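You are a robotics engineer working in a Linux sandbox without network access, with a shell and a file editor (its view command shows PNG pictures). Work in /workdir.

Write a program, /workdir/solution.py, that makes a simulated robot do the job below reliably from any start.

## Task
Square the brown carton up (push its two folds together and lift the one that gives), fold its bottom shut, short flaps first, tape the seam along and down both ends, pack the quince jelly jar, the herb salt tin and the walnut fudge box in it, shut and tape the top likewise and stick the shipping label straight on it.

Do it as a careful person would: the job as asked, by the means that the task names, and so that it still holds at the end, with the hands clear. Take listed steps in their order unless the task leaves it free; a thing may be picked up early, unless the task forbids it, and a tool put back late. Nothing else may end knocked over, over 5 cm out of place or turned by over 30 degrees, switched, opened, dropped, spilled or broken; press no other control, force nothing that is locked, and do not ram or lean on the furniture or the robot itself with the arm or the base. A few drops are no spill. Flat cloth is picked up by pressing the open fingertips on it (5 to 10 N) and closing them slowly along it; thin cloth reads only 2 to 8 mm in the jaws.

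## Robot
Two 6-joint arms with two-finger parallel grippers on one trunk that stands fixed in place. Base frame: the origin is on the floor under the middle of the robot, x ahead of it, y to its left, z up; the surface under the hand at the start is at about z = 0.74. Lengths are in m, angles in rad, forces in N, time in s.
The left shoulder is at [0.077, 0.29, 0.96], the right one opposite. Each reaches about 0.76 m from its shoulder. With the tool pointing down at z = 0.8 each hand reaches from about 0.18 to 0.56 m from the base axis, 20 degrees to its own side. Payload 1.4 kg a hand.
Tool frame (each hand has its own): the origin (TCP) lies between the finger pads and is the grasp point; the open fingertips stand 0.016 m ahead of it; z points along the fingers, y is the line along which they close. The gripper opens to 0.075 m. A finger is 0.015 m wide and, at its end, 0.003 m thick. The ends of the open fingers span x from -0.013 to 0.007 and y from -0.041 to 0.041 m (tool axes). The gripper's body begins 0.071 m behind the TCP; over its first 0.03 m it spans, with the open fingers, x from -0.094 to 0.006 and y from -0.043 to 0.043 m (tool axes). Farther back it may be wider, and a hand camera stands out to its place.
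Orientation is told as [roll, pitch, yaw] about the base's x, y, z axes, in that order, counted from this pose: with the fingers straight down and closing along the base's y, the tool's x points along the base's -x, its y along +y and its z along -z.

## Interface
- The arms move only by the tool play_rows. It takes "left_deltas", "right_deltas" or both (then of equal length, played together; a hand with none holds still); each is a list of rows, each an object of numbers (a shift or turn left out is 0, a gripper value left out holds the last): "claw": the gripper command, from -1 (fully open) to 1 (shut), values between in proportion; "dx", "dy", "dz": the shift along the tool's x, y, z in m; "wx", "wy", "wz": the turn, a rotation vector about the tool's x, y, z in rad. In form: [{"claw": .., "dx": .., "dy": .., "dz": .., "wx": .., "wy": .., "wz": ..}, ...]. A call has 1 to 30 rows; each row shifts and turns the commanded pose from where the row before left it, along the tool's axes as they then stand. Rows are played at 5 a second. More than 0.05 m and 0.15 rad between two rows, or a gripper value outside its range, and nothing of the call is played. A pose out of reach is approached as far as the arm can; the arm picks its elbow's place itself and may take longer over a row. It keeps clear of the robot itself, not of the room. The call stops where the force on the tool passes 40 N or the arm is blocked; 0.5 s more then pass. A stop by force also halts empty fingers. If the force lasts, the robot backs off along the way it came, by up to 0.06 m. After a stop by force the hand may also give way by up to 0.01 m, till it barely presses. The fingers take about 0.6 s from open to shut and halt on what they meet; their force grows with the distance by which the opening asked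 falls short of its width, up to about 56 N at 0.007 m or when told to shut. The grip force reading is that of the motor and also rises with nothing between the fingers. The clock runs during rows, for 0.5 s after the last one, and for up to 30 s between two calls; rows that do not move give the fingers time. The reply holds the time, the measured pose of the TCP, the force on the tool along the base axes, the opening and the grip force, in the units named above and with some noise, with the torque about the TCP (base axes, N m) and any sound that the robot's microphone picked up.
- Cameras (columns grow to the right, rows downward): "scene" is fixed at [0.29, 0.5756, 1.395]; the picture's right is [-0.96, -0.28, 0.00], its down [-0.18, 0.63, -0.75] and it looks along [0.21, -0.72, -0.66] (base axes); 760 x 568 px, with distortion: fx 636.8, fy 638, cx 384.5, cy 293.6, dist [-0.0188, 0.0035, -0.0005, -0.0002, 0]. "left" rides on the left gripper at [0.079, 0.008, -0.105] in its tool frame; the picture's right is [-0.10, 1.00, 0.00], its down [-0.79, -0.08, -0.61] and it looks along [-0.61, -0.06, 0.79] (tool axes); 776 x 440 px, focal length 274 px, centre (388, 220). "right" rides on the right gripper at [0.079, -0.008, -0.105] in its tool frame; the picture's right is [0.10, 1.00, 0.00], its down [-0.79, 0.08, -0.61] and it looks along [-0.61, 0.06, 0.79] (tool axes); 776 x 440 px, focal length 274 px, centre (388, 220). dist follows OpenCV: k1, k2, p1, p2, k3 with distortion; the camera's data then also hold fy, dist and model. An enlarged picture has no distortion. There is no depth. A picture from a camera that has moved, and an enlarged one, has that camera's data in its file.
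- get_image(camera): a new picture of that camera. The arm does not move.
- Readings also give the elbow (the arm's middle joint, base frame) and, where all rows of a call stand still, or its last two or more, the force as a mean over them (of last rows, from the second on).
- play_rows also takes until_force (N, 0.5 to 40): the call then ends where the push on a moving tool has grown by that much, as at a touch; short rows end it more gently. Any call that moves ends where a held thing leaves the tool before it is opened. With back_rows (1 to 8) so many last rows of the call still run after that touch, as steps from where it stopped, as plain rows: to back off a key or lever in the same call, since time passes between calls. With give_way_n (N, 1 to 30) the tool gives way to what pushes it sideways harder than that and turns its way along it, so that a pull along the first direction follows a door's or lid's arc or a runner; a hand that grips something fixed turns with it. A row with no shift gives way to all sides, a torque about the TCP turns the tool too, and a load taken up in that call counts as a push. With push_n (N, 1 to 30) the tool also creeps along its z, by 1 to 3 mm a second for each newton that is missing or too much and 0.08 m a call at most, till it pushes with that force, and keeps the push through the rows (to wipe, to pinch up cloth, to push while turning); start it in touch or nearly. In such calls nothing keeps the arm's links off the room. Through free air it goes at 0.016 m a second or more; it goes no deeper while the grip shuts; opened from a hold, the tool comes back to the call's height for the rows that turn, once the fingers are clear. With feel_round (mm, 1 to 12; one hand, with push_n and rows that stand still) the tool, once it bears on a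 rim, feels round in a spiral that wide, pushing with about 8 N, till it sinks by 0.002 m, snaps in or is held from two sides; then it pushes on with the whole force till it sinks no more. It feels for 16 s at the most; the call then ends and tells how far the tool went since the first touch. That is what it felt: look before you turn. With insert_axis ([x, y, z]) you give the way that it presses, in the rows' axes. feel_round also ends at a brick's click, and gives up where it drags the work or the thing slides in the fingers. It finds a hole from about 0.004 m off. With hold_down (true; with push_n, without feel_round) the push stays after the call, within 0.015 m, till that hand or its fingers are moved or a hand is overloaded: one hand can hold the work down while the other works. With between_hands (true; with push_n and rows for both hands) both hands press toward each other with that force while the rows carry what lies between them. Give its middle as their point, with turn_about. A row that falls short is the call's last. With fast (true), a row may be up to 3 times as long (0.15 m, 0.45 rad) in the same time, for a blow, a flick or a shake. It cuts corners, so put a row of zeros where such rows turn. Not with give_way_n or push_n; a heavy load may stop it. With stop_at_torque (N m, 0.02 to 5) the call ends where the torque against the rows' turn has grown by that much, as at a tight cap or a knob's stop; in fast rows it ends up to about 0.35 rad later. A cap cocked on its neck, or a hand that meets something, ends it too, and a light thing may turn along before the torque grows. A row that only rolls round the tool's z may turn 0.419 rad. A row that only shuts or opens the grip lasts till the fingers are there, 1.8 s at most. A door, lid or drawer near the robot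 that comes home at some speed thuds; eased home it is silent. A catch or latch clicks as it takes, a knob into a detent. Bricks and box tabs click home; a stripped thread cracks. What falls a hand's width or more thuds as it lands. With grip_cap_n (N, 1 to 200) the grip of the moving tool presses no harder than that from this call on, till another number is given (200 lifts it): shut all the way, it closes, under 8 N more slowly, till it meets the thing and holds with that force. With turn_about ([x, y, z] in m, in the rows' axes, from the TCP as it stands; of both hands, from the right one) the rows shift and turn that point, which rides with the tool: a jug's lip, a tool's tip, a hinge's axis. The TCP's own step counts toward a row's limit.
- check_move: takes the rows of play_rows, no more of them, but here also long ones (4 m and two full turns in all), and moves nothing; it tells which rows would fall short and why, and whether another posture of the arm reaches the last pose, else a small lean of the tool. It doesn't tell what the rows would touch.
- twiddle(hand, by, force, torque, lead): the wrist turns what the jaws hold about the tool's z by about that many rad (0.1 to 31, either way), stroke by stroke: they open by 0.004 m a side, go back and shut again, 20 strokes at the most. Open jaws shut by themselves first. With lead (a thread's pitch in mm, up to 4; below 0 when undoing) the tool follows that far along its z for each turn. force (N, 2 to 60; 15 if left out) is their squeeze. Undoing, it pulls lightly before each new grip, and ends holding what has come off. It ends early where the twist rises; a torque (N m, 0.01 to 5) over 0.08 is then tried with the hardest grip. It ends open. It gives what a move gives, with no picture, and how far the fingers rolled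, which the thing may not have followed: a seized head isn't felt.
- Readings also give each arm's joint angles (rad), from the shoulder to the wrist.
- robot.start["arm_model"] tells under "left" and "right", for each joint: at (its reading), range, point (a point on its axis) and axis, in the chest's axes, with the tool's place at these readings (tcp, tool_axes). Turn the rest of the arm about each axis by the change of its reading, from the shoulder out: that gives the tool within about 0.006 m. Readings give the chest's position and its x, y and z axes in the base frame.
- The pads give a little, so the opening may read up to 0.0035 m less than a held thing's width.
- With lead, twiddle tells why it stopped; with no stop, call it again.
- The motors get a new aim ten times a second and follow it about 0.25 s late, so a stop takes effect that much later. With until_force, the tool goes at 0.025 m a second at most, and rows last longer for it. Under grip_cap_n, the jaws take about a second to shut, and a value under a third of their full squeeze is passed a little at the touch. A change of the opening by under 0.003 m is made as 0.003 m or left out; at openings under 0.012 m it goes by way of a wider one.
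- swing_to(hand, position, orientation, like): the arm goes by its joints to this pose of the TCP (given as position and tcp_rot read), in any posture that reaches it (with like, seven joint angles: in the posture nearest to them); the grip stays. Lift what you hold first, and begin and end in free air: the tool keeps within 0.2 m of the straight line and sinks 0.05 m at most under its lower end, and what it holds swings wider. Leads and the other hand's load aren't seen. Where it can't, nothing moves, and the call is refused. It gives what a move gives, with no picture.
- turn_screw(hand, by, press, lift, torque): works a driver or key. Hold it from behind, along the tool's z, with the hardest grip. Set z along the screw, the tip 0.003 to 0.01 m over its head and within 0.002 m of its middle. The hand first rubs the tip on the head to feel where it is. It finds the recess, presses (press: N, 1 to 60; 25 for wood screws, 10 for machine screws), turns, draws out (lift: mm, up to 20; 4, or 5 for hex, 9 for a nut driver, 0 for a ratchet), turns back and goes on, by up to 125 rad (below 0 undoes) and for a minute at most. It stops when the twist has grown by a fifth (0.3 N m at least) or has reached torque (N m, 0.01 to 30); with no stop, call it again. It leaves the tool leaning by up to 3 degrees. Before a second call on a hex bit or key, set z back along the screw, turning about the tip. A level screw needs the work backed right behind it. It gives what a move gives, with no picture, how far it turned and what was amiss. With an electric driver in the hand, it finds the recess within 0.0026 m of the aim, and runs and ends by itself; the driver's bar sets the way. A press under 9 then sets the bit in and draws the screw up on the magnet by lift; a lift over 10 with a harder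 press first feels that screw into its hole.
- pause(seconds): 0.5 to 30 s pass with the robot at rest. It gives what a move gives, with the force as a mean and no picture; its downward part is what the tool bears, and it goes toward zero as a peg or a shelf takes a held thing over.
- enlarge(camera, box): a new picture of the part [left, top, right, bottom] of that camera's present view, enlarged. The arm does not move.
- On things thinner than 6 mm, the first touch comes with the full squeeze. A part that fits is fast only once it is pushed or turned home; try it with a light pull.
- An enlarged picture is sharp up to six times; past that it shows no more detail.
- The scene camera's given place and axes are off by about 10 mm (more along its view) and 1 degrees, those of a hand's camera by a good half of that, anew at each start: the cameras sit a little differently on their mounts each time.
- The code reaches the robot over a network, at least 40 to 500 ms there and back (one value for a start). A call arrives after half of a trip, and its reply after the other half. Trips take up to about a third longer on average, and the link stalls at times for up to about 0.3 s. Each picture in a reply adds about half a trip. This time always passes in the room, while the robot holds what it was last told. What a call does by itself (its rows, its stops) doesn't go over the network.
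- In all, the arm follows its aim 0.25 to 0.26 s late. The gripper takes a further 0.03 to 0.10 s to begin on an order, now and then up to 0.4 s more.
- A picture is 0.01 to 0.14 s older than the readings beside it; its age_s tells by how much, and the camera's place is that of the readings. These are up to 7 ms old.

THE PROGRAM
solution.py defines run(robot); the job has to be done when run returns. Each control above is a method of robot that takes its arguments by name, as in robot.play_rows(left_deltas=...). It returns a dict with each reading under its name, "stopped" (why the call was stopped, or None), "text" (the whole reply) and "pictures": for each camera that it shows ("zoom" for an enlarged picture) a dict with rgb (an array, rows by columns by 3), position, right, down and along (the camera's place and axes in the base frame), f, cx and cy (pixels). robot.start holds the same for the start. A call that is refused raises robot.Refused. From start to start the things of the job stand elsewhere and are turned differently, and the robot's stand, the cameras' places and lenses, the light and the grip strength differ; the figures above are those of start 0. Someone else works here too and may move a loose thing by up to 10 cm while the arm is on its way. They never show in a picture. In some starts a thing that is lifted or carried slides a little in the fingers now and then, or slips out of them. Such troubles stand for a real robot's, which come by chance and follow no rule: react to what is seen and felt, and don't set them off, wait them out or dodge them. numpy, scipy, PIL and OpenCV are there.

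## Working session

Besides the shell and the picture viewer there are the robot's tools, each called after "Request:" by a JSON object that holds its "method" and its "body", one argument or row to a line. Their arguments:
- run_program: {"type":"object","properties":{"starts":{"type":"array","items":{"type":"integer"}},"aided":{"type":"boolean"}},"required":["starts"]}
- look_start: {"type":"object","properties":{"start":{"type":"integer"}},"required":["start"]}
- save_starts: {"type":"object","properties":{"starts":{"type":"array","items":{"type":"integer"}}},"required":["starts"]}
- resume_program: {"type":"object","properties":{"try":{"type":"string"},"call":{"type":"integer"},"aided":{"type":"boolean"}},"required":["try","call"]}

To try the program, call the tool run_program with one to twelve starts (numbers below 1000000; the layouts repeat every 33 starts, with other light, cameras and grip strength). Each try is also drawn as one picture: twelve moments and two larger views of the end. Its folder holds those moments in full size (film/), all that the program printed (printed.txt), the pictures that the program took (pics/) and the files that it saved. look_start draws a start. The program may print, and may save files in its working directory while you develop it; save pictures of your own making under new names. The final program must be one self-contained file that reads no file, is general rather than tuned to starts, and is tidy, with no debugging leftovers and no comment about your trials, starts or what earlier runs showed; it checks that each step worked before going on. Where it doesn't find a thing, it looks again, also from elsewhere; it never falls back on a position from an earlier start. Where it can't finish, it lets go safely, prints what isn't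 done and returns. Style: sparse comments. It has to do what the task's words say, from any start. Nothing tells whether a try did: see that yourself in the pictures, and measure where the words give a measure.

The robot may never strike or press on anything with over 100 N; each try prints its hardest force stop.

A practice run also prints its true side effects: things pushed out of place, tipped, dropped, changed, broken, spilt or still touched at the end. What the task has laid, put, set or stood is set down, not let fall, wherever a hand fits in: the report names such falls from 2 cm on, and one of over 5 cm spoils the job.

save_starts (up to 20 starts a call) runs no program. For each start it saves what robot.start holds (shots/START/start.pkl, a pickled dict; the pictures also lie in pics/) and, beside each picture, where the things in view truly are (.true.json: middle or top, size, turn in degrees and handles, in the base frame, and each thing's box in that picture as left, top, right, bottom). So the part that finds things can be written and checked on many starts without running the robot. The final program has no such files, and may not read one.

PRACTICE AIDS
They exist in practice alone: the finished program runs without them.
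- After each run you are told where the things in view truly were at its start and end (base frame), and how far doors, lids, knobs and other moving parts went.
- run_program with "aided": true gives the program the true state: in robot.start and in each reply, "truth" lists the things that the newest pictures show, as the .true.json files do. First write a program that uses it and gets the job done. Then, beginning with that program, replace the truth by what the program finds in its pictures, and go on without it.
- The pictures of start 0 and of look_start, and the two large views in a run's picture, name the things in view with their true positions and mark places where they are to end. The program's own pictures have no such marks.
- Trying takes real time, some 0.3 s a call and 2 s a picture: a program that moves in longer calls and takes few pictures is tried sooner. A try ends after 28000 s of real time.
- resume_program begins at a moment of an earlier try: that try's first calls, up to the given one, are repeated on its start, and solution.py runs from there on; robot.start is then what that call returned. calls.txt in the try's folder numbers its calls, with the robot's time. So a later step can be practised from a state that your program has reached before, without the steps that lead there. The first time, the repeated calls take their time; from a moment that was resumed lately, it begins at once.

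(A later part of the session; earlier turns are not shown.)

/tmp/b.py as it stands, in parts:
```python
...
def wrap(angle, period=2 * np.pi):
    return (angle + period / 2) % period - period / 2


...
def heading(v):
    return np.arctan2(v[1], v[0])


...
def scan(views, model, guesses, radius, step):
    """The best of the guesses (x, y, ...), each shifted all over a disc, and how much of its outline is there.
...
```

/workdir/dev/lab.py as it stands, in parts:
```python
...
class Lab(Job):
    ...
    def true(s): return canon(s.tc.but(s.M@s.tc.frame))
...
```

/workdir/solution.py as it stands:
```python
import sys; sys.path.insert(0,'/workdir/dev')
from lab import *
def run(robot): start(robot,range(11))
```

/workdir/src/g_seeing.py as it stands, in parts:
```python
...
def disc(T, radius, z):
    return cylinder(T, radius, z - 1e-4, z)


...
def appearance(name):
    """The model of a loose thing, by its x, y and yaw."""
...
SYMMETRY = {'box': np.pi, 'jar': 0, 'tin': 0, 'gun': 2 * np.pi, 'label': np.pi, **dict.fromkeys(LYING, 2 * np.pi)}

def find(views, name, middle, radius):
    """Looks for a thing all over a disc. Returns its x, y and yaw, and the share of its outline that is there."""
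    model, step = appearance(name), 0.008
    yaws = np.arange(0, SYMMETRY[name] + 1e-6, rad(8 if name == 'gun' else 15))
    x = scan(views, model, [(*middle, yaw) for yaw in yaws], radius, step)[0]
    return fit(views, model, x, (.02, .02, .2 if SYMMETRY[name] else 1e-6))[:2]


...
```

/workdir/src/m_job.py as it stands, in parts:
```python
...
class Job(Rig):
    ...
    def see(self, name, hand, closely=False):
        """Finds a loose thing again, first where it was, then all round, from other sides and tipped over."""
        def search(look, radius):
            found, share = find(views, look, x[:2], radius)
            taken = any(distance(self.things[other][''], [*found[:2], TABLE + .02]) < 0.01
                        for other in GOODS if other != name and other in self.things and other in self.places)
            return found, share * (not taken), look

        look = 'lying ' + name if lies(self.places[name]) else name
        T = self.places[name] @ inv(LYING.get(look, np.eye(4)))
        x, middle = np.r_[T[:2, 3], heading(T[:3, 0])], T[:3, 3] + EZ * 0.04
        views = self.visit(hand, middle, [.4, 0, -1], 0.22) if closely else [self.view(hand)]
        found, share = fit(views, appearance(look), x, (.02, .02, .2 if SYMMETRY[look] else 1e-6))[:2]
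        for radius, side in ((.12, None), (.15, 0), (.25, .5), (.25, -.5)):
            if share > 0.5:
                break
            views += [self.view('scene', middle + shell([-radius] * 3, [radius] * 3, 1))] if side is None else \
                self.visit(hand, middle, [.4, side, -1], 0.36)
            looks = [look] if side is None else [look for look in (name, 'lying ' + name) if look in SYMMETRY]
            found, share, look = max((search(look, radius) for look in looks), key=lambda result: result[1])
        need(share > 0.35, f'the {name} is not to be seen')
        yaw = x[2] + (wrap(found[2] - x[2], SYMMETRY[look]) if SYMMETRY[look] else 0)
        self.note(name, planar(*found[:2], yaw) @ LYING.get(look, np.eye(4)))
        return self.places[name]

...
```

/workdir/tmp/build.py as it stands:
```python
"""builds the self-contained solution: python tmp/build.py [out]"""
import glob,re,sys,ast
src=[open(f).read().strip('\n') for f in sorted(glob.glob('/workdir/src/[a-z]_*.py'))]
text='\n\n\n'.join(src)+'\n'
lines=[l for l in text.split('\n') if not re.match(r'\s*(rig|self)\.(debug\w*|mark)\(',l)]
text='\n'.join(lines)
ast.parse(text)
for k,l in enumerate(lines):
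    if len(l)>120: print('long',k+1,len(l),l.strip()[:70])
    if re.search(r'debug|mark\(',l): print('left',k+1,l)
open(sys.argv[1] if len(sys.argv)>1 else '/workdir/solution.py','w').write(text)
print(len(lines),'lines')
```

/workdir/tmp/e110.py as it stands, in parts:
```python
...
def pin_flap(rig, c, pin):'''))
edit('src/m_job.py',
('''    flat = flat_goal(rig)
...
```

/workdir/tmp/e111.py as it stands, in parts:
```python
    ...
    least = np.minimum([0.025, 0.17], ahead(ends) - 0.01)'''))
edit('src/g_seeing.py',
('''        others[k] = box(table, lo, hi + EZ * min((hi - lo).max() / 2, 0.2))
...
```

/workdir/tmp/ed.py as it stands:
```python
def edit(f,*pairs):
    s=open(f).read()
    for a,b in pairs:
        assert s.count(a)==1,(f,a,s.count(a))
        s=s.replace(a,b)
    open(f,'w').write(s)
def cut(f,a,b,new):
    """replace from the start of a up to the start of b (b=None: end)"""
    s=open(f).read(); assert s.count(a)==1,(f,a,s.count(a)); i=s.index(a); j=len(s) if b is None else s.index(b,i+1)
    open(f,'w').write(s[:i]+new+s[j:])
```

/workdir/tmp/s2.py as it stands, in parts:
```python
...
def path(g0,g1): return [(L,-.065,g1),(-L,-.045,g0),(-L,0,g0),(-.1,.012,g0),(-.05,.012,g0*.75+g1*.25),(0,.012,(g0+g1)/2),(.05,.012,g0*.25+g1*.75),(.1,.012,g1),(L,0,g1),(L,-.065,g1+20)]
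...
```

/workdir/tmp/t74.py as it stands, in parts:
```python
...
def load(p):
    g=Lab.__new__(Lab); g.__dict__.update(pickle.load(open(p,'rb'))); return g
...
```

View /workdir/tmp/m.png

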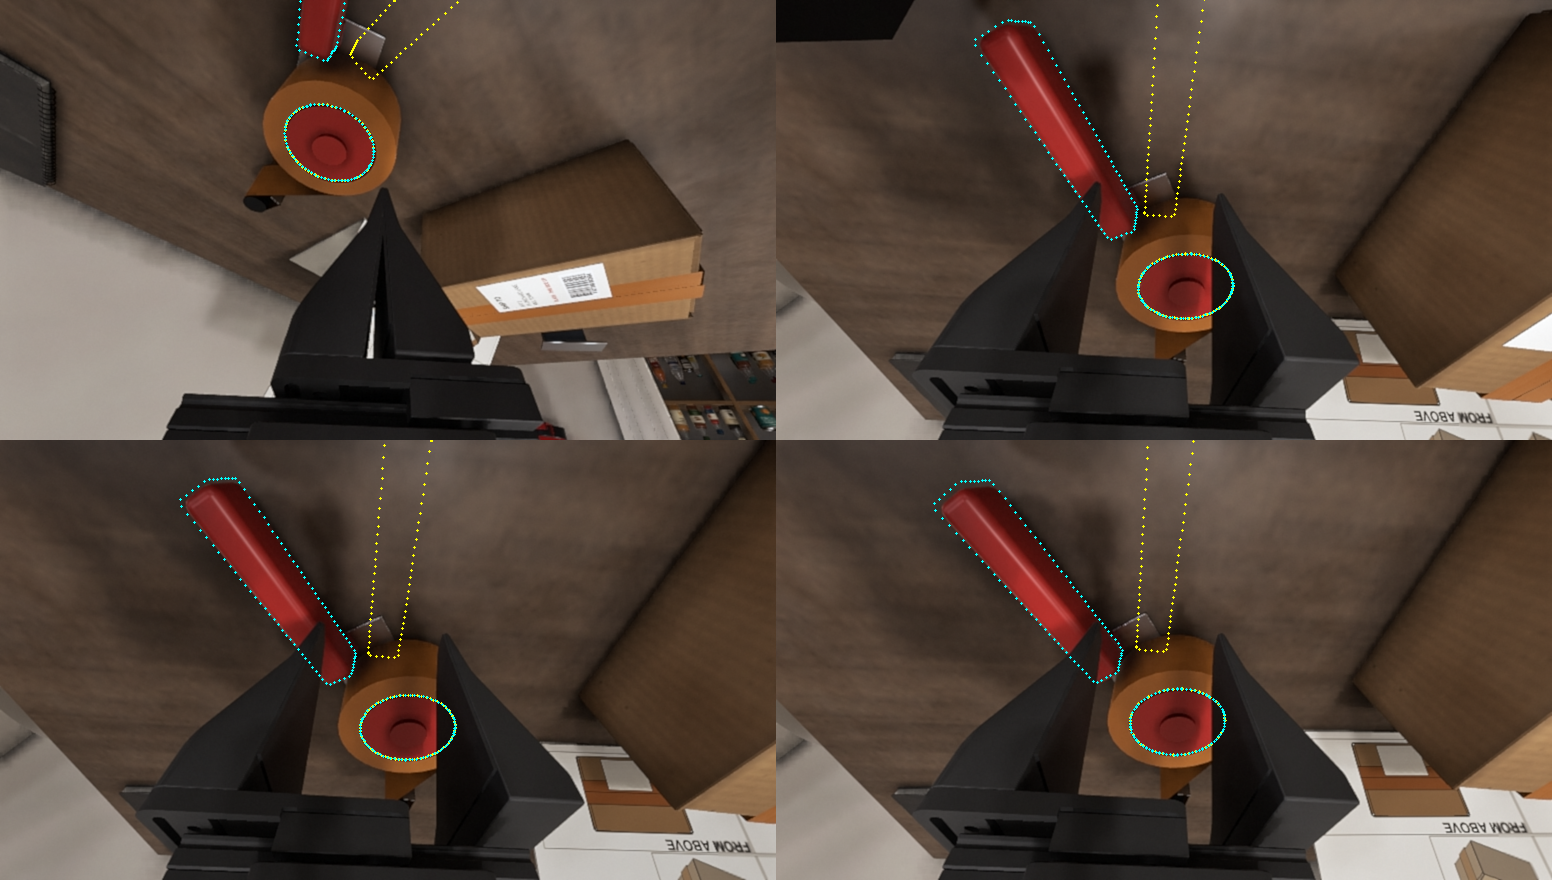

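```bash
cd /workdir && cat > tmp/t91.py <<'E'
import sys,os,glob; sys.path.insert(0,'/workdir/dev')
from lab import *
import collections
fs=sorted(glob.glob('runs/1[01][0-9]_*/see_*.pkl')+glob.glob('runs/09[5-9]_*/see_*.pkl'))
print(len(fs)); R=collections.defaultdict(list); t0=time.time()
for f in fs[::-1]:
    if time.time()-t0>500: break
    try: views,name,before,true=pickle.load(open(f,'rb'))
    except Exception as e: continue
    if true is None or not views or not SYMMETRY[name]: continue
    x=np.r_[before[:2,3],heading(before[:3,0])]; t=np.r_[true[:2,3],heading(true[:3,0])]
    a,sa,ea=fit(views[:1],appearance(name),x,(.02,.02,.2))
    d=np.linalg.norm(a[:2]-t[:2])*1000; y=abs(deg(wrap(a[2]-t[2],SYMMETRY[name])))
    R[name].append((sa,deg(ea[2]),d,y,f))
for name,r in R.items():
    good=np.array([x[:4] for x in r if x[0]>.5 and x[2]<10 and x[3]<5])
    print(name,len(r),'good',len(good),'share pct',np.percentile(good[:,0],[0,2,10,50]).round(2),'yaw sigma pct',np.percentile(good[:,1],[50,90,98,100]).round(1))
    for x in r:
        if x[0]>.5 and not(x[2]<10 and x[3]<5) and '112_start123' not in x[4]: print('   wrong',np.round(x[:4],2),x[4])
E
python tmp/t91.py; df -h /workdir | tail -1
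```

```text
1344
gun 573 good 501 share pct [0.61 0.76 0.84 0.93] yaw sigma pct [0.7 0.8 0.9 7.6]
   wrong [ 0.51  1.36 22.23  1.04] runs/110_start57/see_059.pkl
   wrong [ 0.94  0.72 12.27  0.53] runs/104_start242/see_803.pkl
   wrong [ 0.91  0.72 12.    0.23] runs/104_start240/see_745.pkl
   wrong [ 0.95  0.72 12.71  1.26] runs/104_start236/see_957.pkl
   wrong [ 0.9   0.71 11.61  0.42] runs/104_start235/see_916.pkl
   wrong [ 0.84  0.72 12.07  0.3 ] runs/104_start235/see_768.pkl
   wrong [ 0.9   0.77 10.76  0.52] runs/104_start235/see_057.pkl
   wrong [ 0.92  0.73 10.71  0.26] runs/104_start235/see_047.pkl
   wrong [ 0.91  0.78 11.01  0.35] runs/104_start234/see_658.pkl
   wrong [ 0.94  0.81 14.11  0.79] runs/101_start237/see_056.pkl
   wrong [ 0.96  0.7  10.73  0.73] runs/099_start224/see_639.pkl
   wrong [ 0.92  0.77 18.36  1.02] runs/099_start221/see_771.pkl
   wrong [ 0.96  0.69 10.52  0.77] runs/099_start220/see_736.pkl
   wrong [ 0.87  0.79 12.71  0.15] runs/099_start219/see_613.pkl
   wrong [ 0.87  0.77 15.58  0.86] runs/099_start217/see_602.pkl
   wrong [ 0.88  0.79 13.78  0.69] runs/099_start217/see_056.pkl
   wrong [ 0.94  0.8  14.79  1.37] runs/099_start204/see_056.pkl
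   wrong [ 0.94  0.73 10.82  1.08] runs/099_start200/see_643.pkl
   wrong [ 0.86  0.8  15.01  0.97] runs/098_start217/see_705.pkl
   wrong [ 0.92  0.75 14.66  0.91] runs/098_start217/see_303.pkl
   wrong [ 0.93  0.8  13.12  1.26] runs/098_start217/see_291.pkl
   wrong [ 0.94  0.84 11.71  0.75] runs/098_start217/see_056.pkl
   wrong [ 0.89  0.71 11.63  0.28] runs/098_start212/see_613.pkl
   wrong [ 0.88  0.71 10.73  0.29] runs/098_start212/see_056.pkl
   wrong [ 0.92  0.77 12.75  0.69] runs/098_start207/see_665.pkl
   wrong [ 0.94  0.8  14.93  1.18] runs/098_start204/see_056.pkl
   wrong [ 0.92  0.74 11.64  1.48] runs/098_start200/see_059.pkl
   wrong [ 0.9   0.86 14.93  0.17] runs/098_start176/see_654.pkl
   wrong [ 0.86  0.79 12.59  1.17] runs/098_start169/see_056.pkl
   wrong [ 0.9   0.75 11.59  0.72] runs/098_start169/see_047.pkl
   wrong [ 0.95  0.68 12.3   0.83] runs/097_start187/see_691.pkl
   wrong [ 0.89  0.71 11.75  1.12] runs/097_start185/see_638.pkl
   wrong [ 0.9   0.74 12.99  0.59] runs/097_start179/see_645.pkl
   wrong [ 0.93  0.74 11.49  0.58] runs/097_start179/see_056.pkl
   wrong [ 0.9   0.91 14.01  1.03] runs/097_start176/see_056.pkl
   wrong [ 0.9   0.9  12.82  1.35] runs/097_start176/see_047.pkl
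   wrong [ 0.87  0.85 13.82  0.89] runs/097_start169/see_081.pkl
   wrong [ 0.79  0.78 18.73  0.13] runs/097_start169/see_069.pkl
   wrong [ 0.92  0.71 12.76  1.23] runs/097_start169/see_047.pkl
   wrong [ 0.87  0.78 11.93  1.48] runs/097_start167/see_648.pkl
   wrong [ 0.95  0.76 11.67  1.  ] runs/097_start167/see_627.pkl
label 54 good 54 share pct [0.61 0.72 0.88 0.95] yaw sigma pct [1.3 1.4 1.9 1.9]
box 200 good 194 share pct [0.64 0.8  0.86 0.93] yaw sigma pct [1.2 1.3 1.5 1.6]
/dev/vda        252G   38G   44G  46% /
```

```bash
cd /workdir && python - <<'E'
import sys; sys.path.insert(0,'tmp')
from ed import *
edit('src/g_seeing.py',('''def find(views, name, middle, radius):
    """Looks for a thing all over a disc. Returns its x, y and yaw, and the share of its outline that is there."""
    model, step = appearance(name), 0.008
    yaws = np.arange(0, SYMMETRY[name] + 1e-6, rad(8 if name == 'gun' else 15))
    x = scan(views, model, [(*middle, yaw) for yaw in yaws], radius, step)[0]
    return fit(views, model, x, (.02, .02, .2 if SYMMETRY[name] else 1e-6))[:2]
''','''def locate(views, name, guess):
    """A thing's x, y and yaw near the guess, and the share of its outline that is there; 0 if the yaw is in doubt."""
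    x, share, errors = fit(views, appearance(name), guess, (.02, .02, .2 if SYMMETRY[name] else 1e-6))
    return x, share * (errors[2] < 0.1)


def find(views, name, middle, radius):
    """Like locate, all over a disc and at any yaw."""
    yaws = np.arange(0, SYMMETRY[name] + 1e-6, rad(8 if name == 'gun' else 15))
    return locate(views, name, scan(views, appearance(name), [(*middle, yaw) for yaw in yaws], radius, 0.008)[0])
'''))
edit('src/m_job.py',("found, share = fit(views, appearance(look), x, (.02, .02, .2 if SYMMETRY[look] else 1e-6))[:2]","found, share = locate(views, look, x)"))
E
cat > tmp/t92.py <<'E'
import sys,os,glob; sys.path.insert(0,'/workdir/dev')
from lab import *
for f in sys.argv[1:]:
    views,name,before,true=pickle.load(open(f,'rb'))
    x=np.r_[before[:2,3],heading(before[:3,0])]; t=np.r_[true[:2,3],heading(true[:3,0])]
    a,s=locate(views,name,x); b,sb=find(views,name,x[:2],.12); print(f[5:],round(s,2),'find',((b-t)[:2]*1000).round(),deg(wrap(b[2]-t[2])).round(1),round(sb,2))
for f in glob.glob('runs/*/see_*.pkl'):
    if os.path.getsize(f)<2.5e6: continue
    try: views,name,before,true=pickle.load(open(f,'rb'))
    except Exception: continue
    if name in('jar','tin') and true is not None and f>'runs/085':
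        for look in ('lying '+name,):
            x,s=find(views,look,true[:2,3],.03); x0,s0=find(views,name,true[:2,3],.03); e=fit(views,appearance(look),x,(.02,.02,.2))
            if e[1]>s0 and e[1]>.4: print(f,look,len(views),round(e[1],2),deg(e[2][2]).round(1))
E
timeout 500 python tmp/t92.py runs/112_start123/see_{688,693,704,747}.pkl; grep -n "find(" src/*.py
```

```text
112_start123/see_688.pkl 0.0 find [-1. -3.] 3.2 0.92
112_start123/see_693.pkl 0.0 find [-2. -1.] -0.1 0.94
112_start123/see_704.pkl 0.0 find [-3. -0.] 0.5 0.91
112_start123/see_747.pkl 0.0 find [-5. -0.] -0.1 0.88
runs/094_start120/see_073.pkl lying jar 2 0.54 2.5
runs/099_start226/see_556.pkl lying tin 3 0.81 1.5
runs/090_start115/see_073.pkl lying jar 2 0.71 1.5
runs/096_start120/see_066.pkl lying jar 3 0.66 1.5
runs/096_start126/see_062.pkl lying jar 3 0.41 2.3
src/g_seeing.py:63:def find(views, name, middle, radius):
src/m_job.py:21:            x = find(views[::2], name, middle, 0.28)[0]
src/m_job.py:71:            found, share = find(views, look, x[:2], radius)
```

```bash
cd /workdir && python tmp/build.py && cp solution.py tmp/built_113.py && rm -rf tmp/src_bak20 && cp -r src tmp/src_bak20
python -m pyflakes solution.py 2>/dev/null | head
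```

```text
2836 lines
```

Request:
{"method": "run_program", "body": {
  "starts": [257,258,259,260,261,262,263,264,265,266,267,268]
}}

```text
start 257: the program ran to its end; ended at 1043 s after 581 calls; force stops 0; side effects: none; picture: runs/113_start257/film.png
truly, at the start (base frame, m): brown carton middle [0.454, -0.063, 0.742], turned -114.0 degrees; quince jelly jar middle [0.457, 0.129, 0.777], turned -104.0 degrees; brown carton inside top [0.411, -0.044, 0.816], turned -114.0 degrees; herb salt tin middle [0.475, 0.209, 0.77], turned -91.0 degrees; walnut fudge box middle [0.342, 0.216, 0.758], turned -138.0 degrees; shipping label middle [0.574, 0.174, 0.815], turned -103.0 degrees; brown carton back bottom flap middle [0.312, -0.158, 0.751], turned to 0.0 degrees (shut 90.0, open 0.0); brown carton right bottom flap middle [0.302, -0.189, 0.744], turned to -0.0 degrees (shut 90.0, open 0.0); brown carton front bottom flap middle [0.372, -0.026, 0.742], turned to 0.0 degrees (shut 90.0, open 0.0); brown carton back wall middle [0.394, -0.195, 0.751], turned to 178.0 degrees (shut 90.0, open 0.0); brown carton left bottom flap middle [0.389, 0.002, 0.748], turned to 0.0 degrees (shut 90.0, open 0.0); brown carton right wall middle [0.38, -0.225, 0.744], turned to 2.0 degrees (shut 90.0, open 0.0); brown carton left wall middle [0.467, -0.034, 0.748], turned to 2.0 degrees (shut 90.0, open 0.0); brown carton back top flap middle [0.476, -0.232, 0.751], turned to 0.0 degrees (shut 90.0, open 0.0); brown carton right top flap middle [0.459, -0.26, 0.744], turned to -0.0 degrees (shut 90.0, open 0.0); brown carton front top flap middle [0.536, -0.1, 0.742], turned to 0.0 degrees (shut 90.0, open 0.0)
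truly, at the end (base frame, m): brown carton middle [0.433, -0.254, 0.795], turned 132.0 degrees; shipping label middle [0.512, -0.18, 0.85], turned -140.0 degrees; brown carton front top flap middle [0.46, -0.229, 0.848], turned to 90.2 degrees (shut 90.0, open 0.0); brown carton right top flap middle [0.442, -0.151, 0.844], turned to 90.0 degrees (shut 90.0, open 0.0); brown carton right wall middle [0.417, -0.123, 0.795], turned to 89.0 degrees (shut 90.0, open 0.0); brown carton back top flap middle [0.515, -0.178, 0.848], turned to 90.3 degrees (shut 90.0, open 0.0); brown carton left top flap middle [0.534, -0.256, 0.844], turned to 90.0 degrees (shut 90.0, open 0.0); brown carton front bottom flap middle [0.46, -0.229, 0.742], turned to 90.0 degrees (shut 90.0, open 0.0); brown carton left wall middle [0.559, -0.283, 0.795], turned to 89.0 degrees (shut 90.0, open 0.0); brown carton back wall middle [0.542, -0.153, 0.795], turned to 91.0 degrees (shut 90.0, open 0.0)
truly, parts that move: brown carton back bottom flap turns from 90 (shut) to 0 (open) degrees: 0 at the start, -14.6 to 90.4 on the way, 90 at the end; brown carton right bottom flap turns from 90 (shut) to 0 (open) degrees: -0 at the start, -0 to 146.3 on the way, 89.7 at the end; brown carton front bottom flap turns from 90 (shut) to 0 (open) degrees: 0 at the start, -19.8 to 90.3 on the way, 90 at the end; brown carton back wall turns from 90 (shut) to 0 (open) degrees: 178 at the start, 45 to 178 on the way, 91 at the end; brown carton left bottom flap turns from 90 (shut) to 0 (open) degrees: 0 at the start, 0 to 145.9 on the way, 89.7 at the end; brown carton right wall turns from 90 (shut) to 0 (open) degrees: 2 at the start, 2 to 135 on the way, 89 at the end; brown carton left wall turns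 from 90 (shut) to 0 (open) degrees: 2 at the start, 2 to 135 on the way, 89 at the end; brown carton back top flap turns from 90 (shut) to 0 (open) degrees: 0 at the start, -0.4 to 90.3 on the way, 90.3 at the end
The carton is packed, taped and labelled.

start 258: the program ran to its end; ended at 1060 s after 621 calls; force stops 0; side effects: none; picture: runs/113_start258/film.png
truly, at the start (base frame, m): brown carton middle [0.495, -0.017, 0.742], turned -90.0 degrees; quince jelly jar middle [0.496, 0.16, 0.777], turned -90.0 degrees; brown carton inside top [0.448, -0.017, 0.816], turned -90.0 degrees; herb salt tin middle [0.496, 0.26, 0.77], turned -90.0 degrees; walnut fudge box middle [0.399, 0.229, 0.758], turned -113.0 degrees; shipping label middle [0.609, 0.2, 0.815], turned -90.0 degrees; brown carton back bottom flap middle [0.405, -0.162, 0.751], turned to 0.0 degrees (shut 90.0, open 0.0); brown carton front bottom flap middle [0.405, -0.017, 0.742], turned to 0.0 degrees (shut 90.0, open 0.0); brown carton right bottom flap middle [0.409, -0.195, 0.744], turned to -0.0 degrees (shut 90.0, open 0.0); brown carton left bottom flap middle [0.409, 0.015, 0.748], turned to 0.0 degrees (shut 90.0, open 0.0); brown carton back wall middle [0.495, -0.162, 0.751], turned to 178.0 degrees (shut 90.0, open 0.0); brown carton right wall middle [0.495, -0.195, 0.744], turned to 2.0 degrees (shut 90.0, open 0.0); brown carton left wall middle [0.496, 0.015, 0.748], turned to 2.0 degrees (shut 90.0, open 0.0); brown carton back top flap middle [0.586, -0.162, 0.751], turned to 0.0 degrees (shut 90.0, open 0.0); brown carton right top flap middle [0.582, -0.195, 0.744], turned to -0.0 degrees (shut 90.0, open 0.0); brown carton front top flap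 middle [0.586, -0.017, 0.742], turned to 0.0 degrees (shut 90.0, open 0.0)
truly, at the end (base frame, m): brown carton middle [0.429, -0.253, 0.795], turned 132.0 degrees; shipping label middle [0.51, -0.183, 0.85], turned -140.0 degrees; brown carton front top flap middle [0.456, -0.228, 0.848], turned to 90.2 degrees (shut 90.0, open 0.0); brown carton right top flap middle [0.437, -0.15, 0.844], turned to 90.0 degrees (shut 90.0, open 0.0); brown carton right wall middle [0.412, -0.123, 0.795], turned to 89.0 degrees (shut 90.0, open 0.0); brown carton back top flap middle [0.51, -0.176, 0.848], turned to 90.3 degrees (shut 90.0, open 0.0); brown carton left top flap middle [0.529, -0.255, 0.844], turned to 90.0 degrees (shut 90.0, open 0.0); brown carton front bottom flap middle [0.456, -0.228, 0.742], turned to 90.0 degrees (shut 90.0, open 0.0); brown carton left wall middle [0.555, -0.282, 0.795], turned to 89.0 degrees (shut 90.0, open 0.0); brown carton back wall middle [0.537, -0.152, 0.795], turned to 91.0 degrees (shut 90.0, open 0.0); red tape gun middle [0.508, -0.39, 0.769], turned 0.0 degrees
truly, parts that move: brown carton back bottom flap turns from 90 (shut) to 0 (open) degrees: 0 at the start, -15 to 90.4 on the way, 90 at the end; brown carton front bottom flap turns from 90 (shut) to 0 (open) degrees: 0 at the start, -19.4 to 90.3 on the way, 90 at the end; brown carton right bottom flap turns from 90 (shut) to 0 (open) degrees: -0 at the start, -0 to 145.6 on the way, 89.7 at the end; brown carton left bottom flap turns from 90 (shut) to 0 (open) degrees: 0 at the start, 0 to 142.6 on the way, 89.7 at the end; brown carton back wall turns from 90 (shut) to 0 (open) degrees: 178 at the start, 45 to 178 on the way, 91 at the end; brown carton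 right wall turns from 90 (shut) to 0 (open) degrees: 2 at the start, 2 to 135 on the way, 89 at the end; brown carton left wall turns from 90 (shut) to 0 (open) degrees: 2 at the start, 2 to 135 on the way, 89 at the end; brown carton back top flap turns from 90 (shut) to 0 (open) degrees: 0 at the start, -1.1 to 90.3 on the way, 90.3 at the end
Starting afresh, since the arm was stopped (stopped in row 4 (right hand): the held thing left the tool; the commanded pose is now the measured one).
Starting afresh, since the arm was stopped (stopped in row 4 (right hand): the held thing left the tool; the commanded pose is now the measured one).
The carton is packed, taped and labelled.

start 259: the program ran to its end; ended at 917 s after 374 calls; force stops 0; side effects: none; picture: runs/113_start259/film.png
truly, at the start (base frame, m): brown carton middle [0.502, -0.115, 0.742], turned -70.0 degrees; quince jelly jar middle [0.441, 0.062, 0.777], turned -93.0 degrees; brown carton inside top [0.457, -0.131, 0.816], turned -70.0 degrees; herb salt tin middle [0.459, 0.178, 0.77], turned -104.0 degrees; walnut fudge box middle [0.369, 0.151, 0.758], turned -92.0 degrees; shipping label middle [0.566, 0.078, 0.815], turned -80.0 degrees; brown carton left bottom flap middle [0.409, -0.113, 0.748], turned to 0.0 degrees (shut 90.0, open 0.0); brown carton front bottom flap middle [0.417, -0.145, 0.742], turned to 0.0 degrees (shut 90.0, open 0.0); brown carton left wall middle [0.49, -0.084, 0.748], turned to 2.0 degrees (shut 90.0, open 0.0); brown carton back bottom flap middle [0.466, -0.282, 0.751], turned to 0.0 degrees (shut 90.0, open 0.0); brown carton back wall middle [0.551, -0.251, 0.751], turned to 178.0 degrees (shut 90.0, open 0.0); brown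 carton left top flap middle [0.572, -0.055, 0.748], turned to 0.0 degrees (shut 90.0, open 0.0); brown carton front top flap middle [0.586, -0.084, 0.742], turned to 0.0 degrees (shut 90.0, open 0.0); brown carton back top flap middle [0.636, -0.22, 0.751], turned to 0.0 degrees (shut 90.0, open 0.0); label stand middle [0.595, 0.083, 0.777], turned -80.0 degrees
truly, at the end (base frame, m): brown carton middle [0.548, -0.085, 0.742], turned -78.0 degrees; quince jelly jar middle [0.547, 0.221, 0.777], turned -72.0 degrees; brown carton inside top [0.502, -0.095, 0.816], turned -78.0 degrees; herb salt tin middle [0.459, 0.178, 0.77], turned -104.0 degrees; walnut fudge box middle [0.369, 0.151, 0.758], turned -92.0 degrees; shipping label middle [0.566, 0.078, 0.815], turned -80.0 degrees; brown carton back bottom flap middle [0.49, -0.246, 0.75], turned to 0.5 degrees (shut 90.0, open 0.0); brown carton right bottom flap middle [0.5, -0.277, 0.744], turned to -0.1 degrees (shut 90.0, open 0.0); brown carton front bottom flap middle [0.46, -0.104, 0.742], turned to -0.0 degrees (shut 90.0, open 0.0); brown carton left bottom flap middle [0.457, -0.071, 0.748], turned to 0.2 degrees (shut 90.0, open 0.0)
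truly, parts that move: brown carton left bottom flap turns from 90 (shut) to 0 (open) degrees: 0 at the start, 0 to 0.2 on the way, 0.2 at the end; brown carton front bottom flap turns from 90 (shut) to 0 (open) degrees: 0 at the start, 0 to 0 on the way, -0 at the end; brown carton left wall turns from 90 (shut) to 0 (open) degrees: 2 at the start, 2 to 2 on the way, 2 at the end; brown carton back bottom flap turns from 90 (shut) to 0 (open) degrees: 0 at the start, 0 to 0.5 on the way, 0.5 at the end; brown carton back wall turns from 90 (shut) to 0 (open) degrees: 178 at the start, 178 to 178 on the way, 178 at the end; brown carton left top flap turns from 90 (shut) to 0 (open) degrees: 0 at the start, 0 to 0 on the way, 0 at the end; brown carton front top flap turns from 90 (shut) to 0 (open) degrees: 0 at the start, 0 to 0 on the way, 0 at the end; brown carton back top flap turns from 90 (shut) to 0 (open) degrees: 0 at the start, 0 to 0.1 on the way, 0.1 at the end
Starting afresh, since the flat carton lies out of reach.
Starting afresh, since the flat carton lies out of reach.
Starting afresh, since the flat carton lies out of reach.
Starting afresh, since the flat carton lies out of reach.
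Starting afresh, since the flat carton lies out of reach.
Starting afresh, since the flat carton lies out of reach.
Starting afresh, since the flat carton lies out of reach.
Starting afresh, since the flat carton lies out of reach.
Starting afresh, since the flat carton lies out of reach.
Starting afresh, since the flat carton lies out of reach.
Starting afresh, since the flat carton lies out of reach.
Stopped, since the flat carton lies out of reach. Not done: square the carton up, fold the bottom shut, tape the bottom, turn the carton over, pack the goods, fold the top shut, tape the top, stick the label on.

start 260: the program ran to its end; ended at 1197 s after 567 calls; force stops 0; side effects: none; picture: runs/113_start260/film.png
truly, at the start (base frame, m): brown carton middle [0.485, -0.181, 0.742], turned -96.0 degrees; quince jelly jar middle [0.428, 0.045, 0.777], turned -84.0 degrees; brown carton inside top [0.438, -0.177, 0.816], turned -96.0 degrees; herb salt tin middle [0.423, 0.16, 0.77], turned -108.0 degrees; walnut fudge box middle [0.318, 0.101, 0.758], turned -73.0 degrees; shipping label middle [0.546, 0.116, 0.815], turned -88.0 degrees; brown carton back bottom flap middle [0.38, -0.316, 0.751], turned to 0.0 degrees (shut 90.0, open 0.0); brown carton front bottom flap middle [0.395, -0.172, 0.742], turned to 0.0 degrees (shut 90.0, open 0.0); brown carton left bottom flap middle [0.402, -0.14, 0.748], turned to 0.0 degrees (shut 90.0, open 0.0); brown carton back wall middle [0.47, -0.325, 0.751], turned to 178.0 degrees (shut 90.0, open 0.0); brown carton left wall middle [0.488, -0.149, 0.748], turned to 2.0 degrees (shut 90.0, open 0.0); brown carton back top flap middle [0.56, -0.335, 0.751], turned to 0.0 degrees (shut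 90.0, open 0.0); brown carton front top flap middle [0.574, -0.19, 0.742], turned to 0.0 degrees (shut 90.0, open 0.0); brown carton left top flap middle [0.574, -0.158, 0.748], turned to 0.0 degrees (shut 90.0, open 0.0); red tape gun middle [0.541, -0.523, 0.769], turned 6.0 degrees
truly, at the end (base frame, m): brown carton middle [0.436, -0.255, 0.795], turned 134.0 degrees; walnut fudge box middle [0.514, -0.176, 0.765], turned 133.0 degrees; shipping label middle [0.513, -0.183, 0.85], turned -137.0 degrees; brown carton front top flap middle [0.462, -0.229, 0.848], turned to 90.2 degrees (shut 90.0, open 0.0); brown carton right top flap middle [0.44, -0.151, 0.844], turned to 90.0 degrees (shut 90.0, open 0.0); brown carton right wall middle [0.414, -0.125, 0.795], turned to 88.5 degrees (shut 90.0, open 0.0); brown carton back top flap middle [0.514, -0.175, 0.848], turned to 90.3 degrees (shut 90.0, open 0.0); brown carton left top flap middle [0.536, -0.253, 0.844], turned to 90.0 degrees (shut 90.0, open 0.0); brown carton back wall middle [0.54, -0.15, 0.795], turned to 91.5 degrees (shut 90.0, open 0.0); brown carton left wall middle [0.562, -0.279, 0.795], turned to 88.5 degrees (shut 90.0, open 0.0)
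truly, parts that move: brown carton back bottom flap turns from 90 (shut) to 0 (open) degrees: 0 at the start, -16.4 to 90.4 on the way, 90 at the end; brown carton front bottom flap turns from 90 (shut) to 0 (open) degrees: 0 at the start, -18.2 to 90.3 on the way, 90 at the end; brown carton left bottom flap turns from 90 (shut) to 0 (open) degrees: 0 at the start, 0 to 145.4 on the way, 89.7 at the end; brown carton back wall turns from 90 (shut) to 0 (open) degrees: 178 at the start, 45 to 178 on the way, 91.5 at the end; brown carton left wall turns from 90 (shut) to 0 (open) degrees: 2 at the start, 2 to 135 on the way, 88.5 at the end; brown carton back top flap turns from 90 (shut) to 0 (open) degrees: 0 at the start, -0.4 to 90.3 on the way, 90.3 at the end; brown carton front top flap turns from 90 (shut) to 0 (open) degrees: 0 at the start, 0 to 90.3 on the way, 90.2 at the end; brown carton left top flap turns from 90 (shut) to 0 (open) degrees: 0 at the start, -1.4 to 146 on the way, 90 at the end
The carton is packed, taped and labelled.

start 261: the program ran to its end; ended at 1137 s after 664 calls; force stops 0; side effects: none; picture: runs/113_start261/film.png
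truly, at the start (base frame, m): brown carton middle [0.446, -0.157, 0.742], turned -74.0 degrees; quince jelly jar middle [0.497, 0.137, 0.777], turned -99.0 degrees; brown carton inside top [0.401, -0.17, 0.816], turned -74.0 degrees; herb salt tin middle [0.508, 0.229, 0.77], turned -63.0 degrees; walnut fudge box middle [0.394, 0.142, 0.758], turned 68.0 degrees; shipping label middle [0.63, 0.141, 0.815], turned -111.0 degrees; brown carton left bottom flap middle [0.354, -0.149, 0.748], turned to 0.0 degrees (shut 90.0, open 0.0); brown carton front bottom flap middle [0.359, -0.182, 0.742], turned to 0.0 degrees (shut 90.0, open 0.0); brown carton left wall middle [0.437, -0.126, 0.748], turned to 2.0 degrees (shut 90.0, open 0.0); brown carton back bottom flap middle [0.398, -0.321, 0.751], turned to 0.0 degrees (shut 90.0, open 0.0); brown carton left top flap middle [0.52, -0.103, 0.748], turned to 0.0 degrees (shut 90.0, open 0.0); brown carton back wall middle [0.485, -0.297, 0.751], turned to 178.0 degrees (shut 90.0, open 0.0); brown carton front top flap middle [0.533, -0.133, 0.742], turned to 0.0 degrees (shut 90.0, open 0.0); brown carton back top flap middle [0.572, -0.272, 0.751], turned to 0.0 degrees (shut 90.0, open 0.0); red tape gun middle [0.551, -0.454, 0.769], turned 16.0 degrees
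truly, at the end (base frame, m): brown carton middle [0.429, -0.252, 0.795], turned 133.0 degrees; walnut fudge box middle [0.503, -0.175, 0.765], turned -50.0 degrees; shipping label middle [0.51, -0.176, 0.85], turned -138.0 degrees; brown carton front top flap middle [0.456, -0.227, 0.848], turned to 90.2 degrees (shut 90.0, open 0.0); brown carton right top flap middle [0.435, -0.148, 0.844], turned to 90.0 degrees (shut 90.0, open 0.0); brown carton right wall middle [0.409, -0.121, 0.795], turned to 88.0 degrees (shut 90.0, open 0.0); brown carton back top flap middle [0.508, -0.173, 0.848], turned to 90.3 degrees (shut 90.0, open 0.0); brown carton left top flap middle [0.529, -0.252, 0.844], turned to 90.0 degrees (shut 90.0, open 0.0); brown carton right bottom flap middle [0.435, -0.148, 0.745], turned to 89.7 degrees (shut 90.0, open 0.0); brown carton back wall middle [0.535, -0.147, 0.795], turned to 92.0 degrees (shut 90.0, open 0.0); brown carton left wall middle [0.555, -0.278, 0.795], turned to 88.0 degrees (shut 90.0, open 0.0)
truly, parts that move: brown carton left bottom flap turns from 90 (shut) to 0 (open) degrees: 0 at the start, 0 to 142.8 on the way, 89.7 at the end; brown carton front bottom flap turns from 90 (shut) to 0 (open) degrees: 0 at the start, -18.2 to 90.3 on the way, 90 at the end; brown carton left wall turns from 90 (shut) to 0 (open) degrees: 2 at the start, 2 to 135 on the way, 88 at the end; brown carton back bottom flap turns from 90 (shut) to 0 (open) degrees: 0 at the start, -16.4 to 90.4 on the way, 90 at the end; brown carton left top flap turns from 90 (shut) to 0 (open) degrees: 0 at the start, -1.2 to 150.1 on the way, 90 at the end; brown carton back wall turns from 90 (shut) to 0 (open) degrees: 178 at the start,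 45 to 178 on the way, 92 at the end; brown carton front top flap turns from 90 (shut) to 0 (open) degrees: 0 at the start, -0.1 to 90.3 on the way, 90.2 at the end; brown carton back top flap turns from 90 (shut) to 0 (open) degrees: 0 at the start, -0.2 to 90.3 on the way, 90.3 at the end
The carton is packed, taped and labelled.

start 262: the program ran to its end; ended at 1085 s after 621 calls; force stops 0; side effects: none; picture: runs/113_start262/film.png
truly, at the start (base frame, m): brown carton middle [0.505, -0.193, 0.742], turned -108.0 degrees; quince jelly jar middle [0.453, 0.038, 0.777], turned -82.0 degrees; brown carton inside top [0.46, -0.178, 0.816], turned -108.0 degrees; herb salt tin middle [0.451, 0.116, 0.77], turned -97.0 degrees; walnut fudge box middle [0.344, 0.011, 0.758], turned -157.0 degrees; shipping label middle [0.56, 0.026, 0.815], turned -98.0 degrees; brown carton back bottom flap middle [0.375, -0.303, 0.751], turned to 0.0 degrees (shut 90.0, open 0.0); brown carton front bottom flap middle [0.419, -0.165, 0.742], turned to 0.0 degrees (shut 90.0, open 0.0); brown carton left bottom flap middle [0.433, -0.135, 0.748], turned to 0.0 degrees (shut 90.0, open 0.0); brown carton back wall middle [0.461, -0.331, 0.751], turned to 178.0 degrees (shut 90.0, open 0.0); brown carton left wall middle [0.515, -0.162, 0.748], turned to 2.0 degrees (shut 90.0, open 0.0); brown carton back top flap middle [0.546, -0.358, 0.751], turned to 0.0 degrees (shut 90.0, open 0.0); brown carton front top flap middle [0.591, -0.22, 0.742], turned to 0.0 degrees (shut 90.0, open 0.0); brown carton left top flap middle [0.597, -0.188, 0.748], turned to 0.0 degrees (shut 90.0, open 0.0); red tape gun middle [0.443, -0.567, 0.769], turned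 5.0 degrees; label stand middle [0.589, 0.021, 0.777], turned -98.0 degrees
truly, at the end (base frame, m): brown carton middle [0.425, -0.25, 0.795], turned 132.0 degrees; quince jelly jar middle [0.267, -0.065, 0.777], turned -81.0 degrees; shipping label middle [0.512, -0.179, 0.85], turned -139.0 degrees; brown carton front top flap middle [0.452, -0.225, 0.848], turned to 90.2 degrees (shut 90.0, open 0.0); brown carton right top flap middle [0.432, -0.146, 0.844], turned to 90.0 degrees (shut 90.0, open 0.0); brown carton right wall middle [0.406, -0.119, 0.795], turned to 88.0 degrees (shut 90.0, open 0.0); brown carton back top flap middle [0.504, -0.171, 0.848], turned to 90.3 degrees (shut 90.0, open 0.0); brown carton left top flap middle [0.525, -0.25, 0.844], turned to 90.0 degrees (shut 90.0, open 0.0); brown carton front bottom flap middle [0.452, -0.225, 0.742], turned to 90.0 degrees (shut 90.0, open 0.0); brown carton left wall middle [0.55, -0.277, 0.795], turned to 88.0 degrees (shut 90.0, open 0.0); brown carton back wall middle [0.532, -0.146, 0.795], turned to 92.0 degrees (shut 90.0, open 0.0); brown carton back bottom flap middle [0.504, -0.171, 0.742], turned to 90.0 degrees (shut 90.0, open 0.0)
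truly, parts that move: brown carton back bottom flap turns from 90 (shut) to 0 (open) degrees: 0 at the start, -18.3 to 90.3 on the way, 90 at the end; brown carton front bottom flap turns from 90 (shut) to 0 (open) degrees: 0 at the start, -16.3 to 90.3 on the way, 90 at the end; brown carton left bottom flap turns from 90 (shut) to 0 (open) degrees: 0 at the start, 0 to 140.6 on the way, 89.7 at the end; brown carton back wall turns from 90 (shut) to 0 (open) degrees: 178 at the start, 45 to 178 on the way, 92 at the end; brown carton left wall turns from 90 (shut) to 0 (open) degrees: 2 at the start, 2 to 135 on the way, 88 at the end; brown carton back top flap turns from 90 (shut) to 0 (open) degrees: 0 at the start, -0.2 to 90.4 on the way, 90.3 at the end; brown carton front top flap turns from 90 (shut) to 0 (open) degrees: 0 at the start, -0.4 to 90.3 on the way, 90.2 at the end; brown carton left top flap turns from 90 (shut) to 0 (open) degrees: 0 at the start, -1.4 to 151.7 on the way, 90 at the end
Starting afresh, since a thing slipped out of the fingers.
The jar has slipped into the carton and is left as it lies.
The carton is packed, taped and labelled.

start 263: the program ran to its end; ended at 1193 s after 578 calls; force stops 0; side effects: none; picture: runs/113_start263/film.png
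truly, at the start (base frame, m): brown carton middle [0.522, -0.169, 0.742], turned -85.0 degrees; quince jelly jar middle [0.526, 0.03, 0.777], turned -80.0 degrees; brown carton inside top [0.475, -0.173, 0.816], turned -85.0 degrees; herb salt tin middle [0.513, 0.106, 0.77], turned -95.0 degrees; walnut fudge box middle [0.362, 0.015, 0.758], turned 91.0 degrees; shipping label middle [0.646, 0.014, 0.815], turned -104.0 degrees; brown carton front bottom flap middle [0.433, -0.177, 0.742], turned to 0.0 degrees (shut 90.0, open 0.0); brown carton left bottom flap middle [0.434, -0.144, 0.748], turned to 0.0 degrees (shut 90.0, open 0.0); brown carton back bottom flap middle [0.445, -0.321, 0.751], turned to 0.0 degrees (shut 90.0, open 0.0); brown carton left wall middle [0.52, -0.137, 0.748], turned to 2.0 degrees (shut 90.0, open 0.0); brown carton back wall middle [0.535, -0.313, 0.751], turned to 178.0 degrees (shut 90.0, open 0.0); brown carton left top flap middle [0.606, -0.129, 0.748], turned to 0.0 degrees (shut 90.0, open 0.0); brown carton front top flap middle [0.612, -0.161, 0.742], turned to 0.0 degrees (shut 90.0, open 0.0); brown carton back top flap middle [0.625, -0.306, 0.751], turned to 0.0 degrees (shut 90.0, open 0.0); red tape gun middle [0.502, -0.483, 0.769], turned 3.0 degrees
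truly, at the end (base frame, m): brown carton middle [0.431, -0.252, 0.795], turned 133.0 degrees; walnut fudge box middle [0.509, -0.178, 0.765], turned -46.0 degrees; shipping label middle [0.51, -0.179, 0.85], turned -137.0 degrees; brown carton front top flap middle [0.458, -0.227, 0.848], turned to 90.2 degrees (shut 90.0, open 0.0); brown carton right top flap middle [0.437, -0.147, 0.844], turned to 89.9 degrees (shut 90.0, open 0.0); brown carton right wall middle [0.411, -0.121, 0.795], turned to 87.3 degrees (shut 90.0, open 0.0); brown carton back top flap middle [0.509, -0.172, 0.848], turned to 90.3 degrees (shut 90.0, open 0.0); brown carton left top flap middle [0.53, -0.252, 0.844], turned to 89.9 degrees (shut 90.0, open 0.0); brown carton right bottom flap middle [0.437, -0.147, 0.745], turned to 89.7 degrees (shut 90.0, open 0.0); brown carton back wall middle [0.536, -0.146, 0.795], turned to 92.7 degrees (shut 90.0, open 0.0); brown carton left wall middle [0.556, -0.278, 0.795], turned to 87.3 degrees (shut 90.0, open 0.0)
truly, parts that move: brown carton front bottom flap turns from 90 (shut) to 0 (open) degrees: 0 at the start, -19.2 to 90.3 on the way, 90 at the end; brown carton left bottom flap turns from 90 (shut) to 0 (open) degrees: 0 at the start, 0 to 144.1 on the way, 89.7 at the end; brown carton back bottom flap turns from 90 (shut) to 0 (open) degrees: 0 at the start, -15.8 to 90.3 on the way, 90 at the end; brown carton left wall turns from 90 (shut) to 0 (open) degrees: 2 at the start, 2 to 135 on the way, 87.3 at the end; brown carton back wall turns from 90 (shut) to 0 (open) degrees: 178 at the start, 45 to 178 on the way, 92.7 at the end; brown carton left top flap turns from 90 (shut) to 0 (open) degrees: 0 at the start, -1.3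 to 149.5 on the way, 89.9 at the end; brown carton front top flap turns from 90 (shut) to 0 (open) degrees: 0 at the start, -0.2 to 90.3 on the way, 90.2 at the end; brown carton back top flap turns from 90 (shut) to 0 (open) degrees: 0 at the start, -0.3 to 90.3 on the way, 90.3 at the end
The carton is packed, taped and labelled.

start 264: the program ran to its end; ended at 1072 s after 608 calls; force stops 0; side effects: none; picture: runs/113_start264/film.png
truly, at the start (base frame, m): brown carton middle [0.514, -0.099, 0.742], turned -78.0 degrees; quince jelly jar middle [0.47, 0.096, 0.777], turned -117.0 degrees; brown carton inside top [0.468, -0.109, 0.816], turned -78.0 degrees; herb salt tin middle [0.494, 0.234, 0.77], turned -77.0 degrees; walnut fudge box middle [0.373, 0.19, 0.758], turned 99.0 degrees; shipping label middle [0.607, 0.147, 0.815], turned -79.0 degrees; brown carton left bottom flap middle [0.423, -0.085, 0.748], turned to 0.0 degrees (shut 90.0, open 0.0); brown carton front bottom flap middle [0.426, -0.118, 0.742], turned to 0.0 degrees (shut 90.0, open 0.0); brown carton left wall middle [0.507, -0.067, 0.748], turned to 2.0 degrees (shut 90.0, open 0.0); brown carton back bottom flap middle [0.457, -0.259, 0.751], turned to 0.0 degrees (shut 90.0, open 0.0); brown carton back wall middle [0.545, -0.24, 0.751], turned to 178.0 degrees (shut 90.0, open 0.0); brown carton left top flap middle [0.592, -0.049, 0.748], turned to 0.0 degrees (shut 90.0, open 0.0); brown carton front top flap middle [0.602, -0.08, 0.742], turned to 0.0 degrees (shut 90.0, open 0.0); brown carton back top flap middle [0.633, -0.221, 0.751], turned to 0.0 degrees (shut 90.0, open 0.0); red tape gun middle [0.503, -0.435, 0.769], turned 12.0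 degrees
truly, at the end (base frame, m): brown carton middle [0.429, -0.252, 0.795], turned 131.0 degrees; walnut fudge box middle [0.504, -0.181, 0.765], turned -50.0 degrees; shipping label middle [0.458, -0.225, 0.85], turned -141.0 degrees; brown carton front top flap middle [0.457, -0.228, 0.848], turned to 90.2 degrees (shut 90.0, open 0.0); brown carton right top flap middle [0.44, -0.149, 0.844], turned to 89.9 degrees (shut 90.0, open 0.0); brown carton right wall middle [0.416, -0.122, 0.795], turned to 89.0 degrees (shut 90.0, open 0.0); brown carton back top flap middle [0.513, -0.178, 0.848], turned to 90.2 degrees (shut 90.0, open 0.0); brown carton left top flap middle [0.53, -0.256, 0.844], turned to 89.9 degrees (shut 90.0, open 0.0); brown carton left wall middle [0.554, -0.284, 0.795], turned to 89.0 degrees (shut 90.0, open 0.0); brown carton back wall middle [0.541, -0.154, 0.795], turned to 91.0 degrees (shut 90.0, open 0.0)
truly, parts that move: brown carton left bottom flap turns from 90 (shut) to 0 (open) degrees: 0 at the start, 0 to 141.5 on the way, 89.7 at the end; brown carton front bottom flap turns from 90 (shut) to 0 (open) degrees: 0 at the start, -18.1 to 90.3 on the way, 90 at the end; brown carton left wall turns from 90 (shut) to 0 (open) degrees: 2 at the start, 2 to 135 on the way, 89 at the end; brown carton back bottom flap turns from 90 (shut) to 0 (open) degrees: 0 at the start, -16.5 to 90.4 on the way, 90 at the end; brown carton back wall turns from 90 (shut) to 0 (open) degrees: 178 at the start, 45 to 178 on the way, 91 at the end; brown carton left top flap turns from 90 (shut) to 0 (open) degrees: 0 at the start, -1.1 to 131.9 on the way, 89.9 at the end; brown carton front top flap turns from 90 (shut) to 0 (open)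 degrees: 0 at the start, -1.7 to 90.3 on the way, 90.2 at the end; brown carton back top flap turns from 90 (shut) to 0 (open) degrees: 0 at the start, -0.1 to 90.3 on the way, 90.2 at the end
Starting afresh, since the tin has tipped over.
The carton is packed, taped and labelled.

start 265: the program ran to its end; ended at 1161 s after 710 calls; force stops 0; side effects: none; picture: runs/113_start265/film.png
truly, at the start (base frame, m): brown carton middle [0.445, -0.071, 0.742], turned -110.0 degrees; quince jelly jar middle [0.416, 0.13, 0.777], turned -100.0 degrees; brown carton inside top [0.401, -0.055, 0.816], turned -110.0 degrees; herb salt tin middle [0.386, 0.23, 0.77], turned -81.0 degrees; walnut fudge box middle [0.278, 0.198, 0.758], turned 121.0 degrees; shipping label middle [0.533, 0.115, 0.815], turned -71.0 degrees; brown carton front bottom flap middle [0.361, -0.04, 0.742], turned to 0.0 degrees (shut 90.0, open 0.0); brown carton left bottom flap middle [0.376, -0.011, 0.748], turned to 0.0 degrees (shut 90.0, open 0.0); brown carton back bottom flap middle [0.311, -0.176, 0.751], turned to 0.0 degrees (shut 90.0, open 0.0); brown carton right bottom flap middle [0.304, -0.208, 0.744], turned to -0.0 degrees (shut 90.0, open 0.0); brown carton left wall middle [0.457, -0.04, 0.748], turned to 2.0 degrees (shut 90.0, open 0.0); brown carton back wall middle [0.396, -0.207, 0.751], turned to 178.0 degrees (shut 90.0, open 0.0); brown carton right wall middle [0.385, -0.238, 0.744], turned to 2.0 degrees (shut 90.0, open 0.0); label stand middle [0.561, 0.125, 0.777], turned -71.0 degrees; brown carton left top flap middle [0.538, -0.07, 0.748], turned to 0.0 degrees (shut 90.0, open 0.0); brown carton front top flap middle [0.53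, -0.102, 0.742], turned to 0.0 degrees (shut 90.0, open 0.0)
truly, at the end (base frame, m): brown carton middle [0.431, -0.25, 0.795], turned 132.0 degrees; shipping label middle [0.513, -0.178, 0.85], turned -140.0 degrees; brown carton front top flap middle [0.459, -0.226, 0.848], turned to 90.2 degrees (shut 90.0, open 0.0); brown carton right top flap middle [0.44, -0.147, 0.844], turned to 90.0 degrees (shut 90.0, open 0.0); brown carton right wall middle [0.415, -0.12, 0.795], turned to 88.9 degrees (shut 90.0, open 0.0); brown carton back top flap middle [0.513, -0.174, 0.848], turned to 90.3 degrees (shut 90.0, open 0.0); brown carton left top flap middle [0.532, -0.253, 0.844], turned to 90.0 degrees (shut 90.0, open 0.0); red tape gun middle [0.395, -0.398, 0.769], turned -9.0 degrees; brown carton front bottom flap middle [0.459, -0.226, 0.742], turned to 90.0 degrees (shut 90.0, open 0.0); brown carton left wall middle [0.557, -0.28, 0.795], turned to 88.9 degrees (shut 90.0, open 0.0); brown carton back wall middle [0.541, -0.15, 0.795], turned to 91.1 degrees (shut 90.0, open 0.0)
truly, parts that move: brown carton front bottom flap turns from 90 (shut) to 0 (open) degrees: 0 at the start, -16.3 to 90.3 on the way, 90 at the end; brown carton left bottom flap turns from 90 (shut) to 0 (open) degrees: 0 at the start, 0 to 145.7 on the way, 89.7 at the end; brown carton back bottom flap turns from 90 (shut) to 0 (open) degrees: 0 at the start, -17.6 to 90.4 on the way, 90 at the end; brown carton right bottom flap turns from 90 (shut) to 0 (open) degrees: -0 at the start, -0 to 139.7 on the way, 89.7 at the end; brown carton left wall turns from 90 (shut) to 0 (open) degrees: 2 at the start, 2 to 135 on the way, 88.9 at the end; brown carton back wall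 turns from 90 (shut) to 0 (open) degrees: 178 at the start, 45 to 178 on the way, 91.1 at the end; brown carton right wall turns from 90 (shut) to 0 (open) degrees: 2 at the start, 2 to 135 on the way, 88.9 at the end; brown carton left top flap turns from 90 (shut) to 0 (open) degrees: 0 at the start, -1.3 to 141.5 on the way, 90 at the end
Starting afresh, since the arm was stopped (stopped in row 11 (right hand): the held thing left the tool; the commanded pose is now the measured one).
Starting afresh, since the tape gun does not sit right in the fingers.
The carton is packed, taped and labelled.

start 266: the program ran to its end; ended at 1080 s after 602 calls; force stops 0; side effects: none; picture: runs/113_start266/film.png
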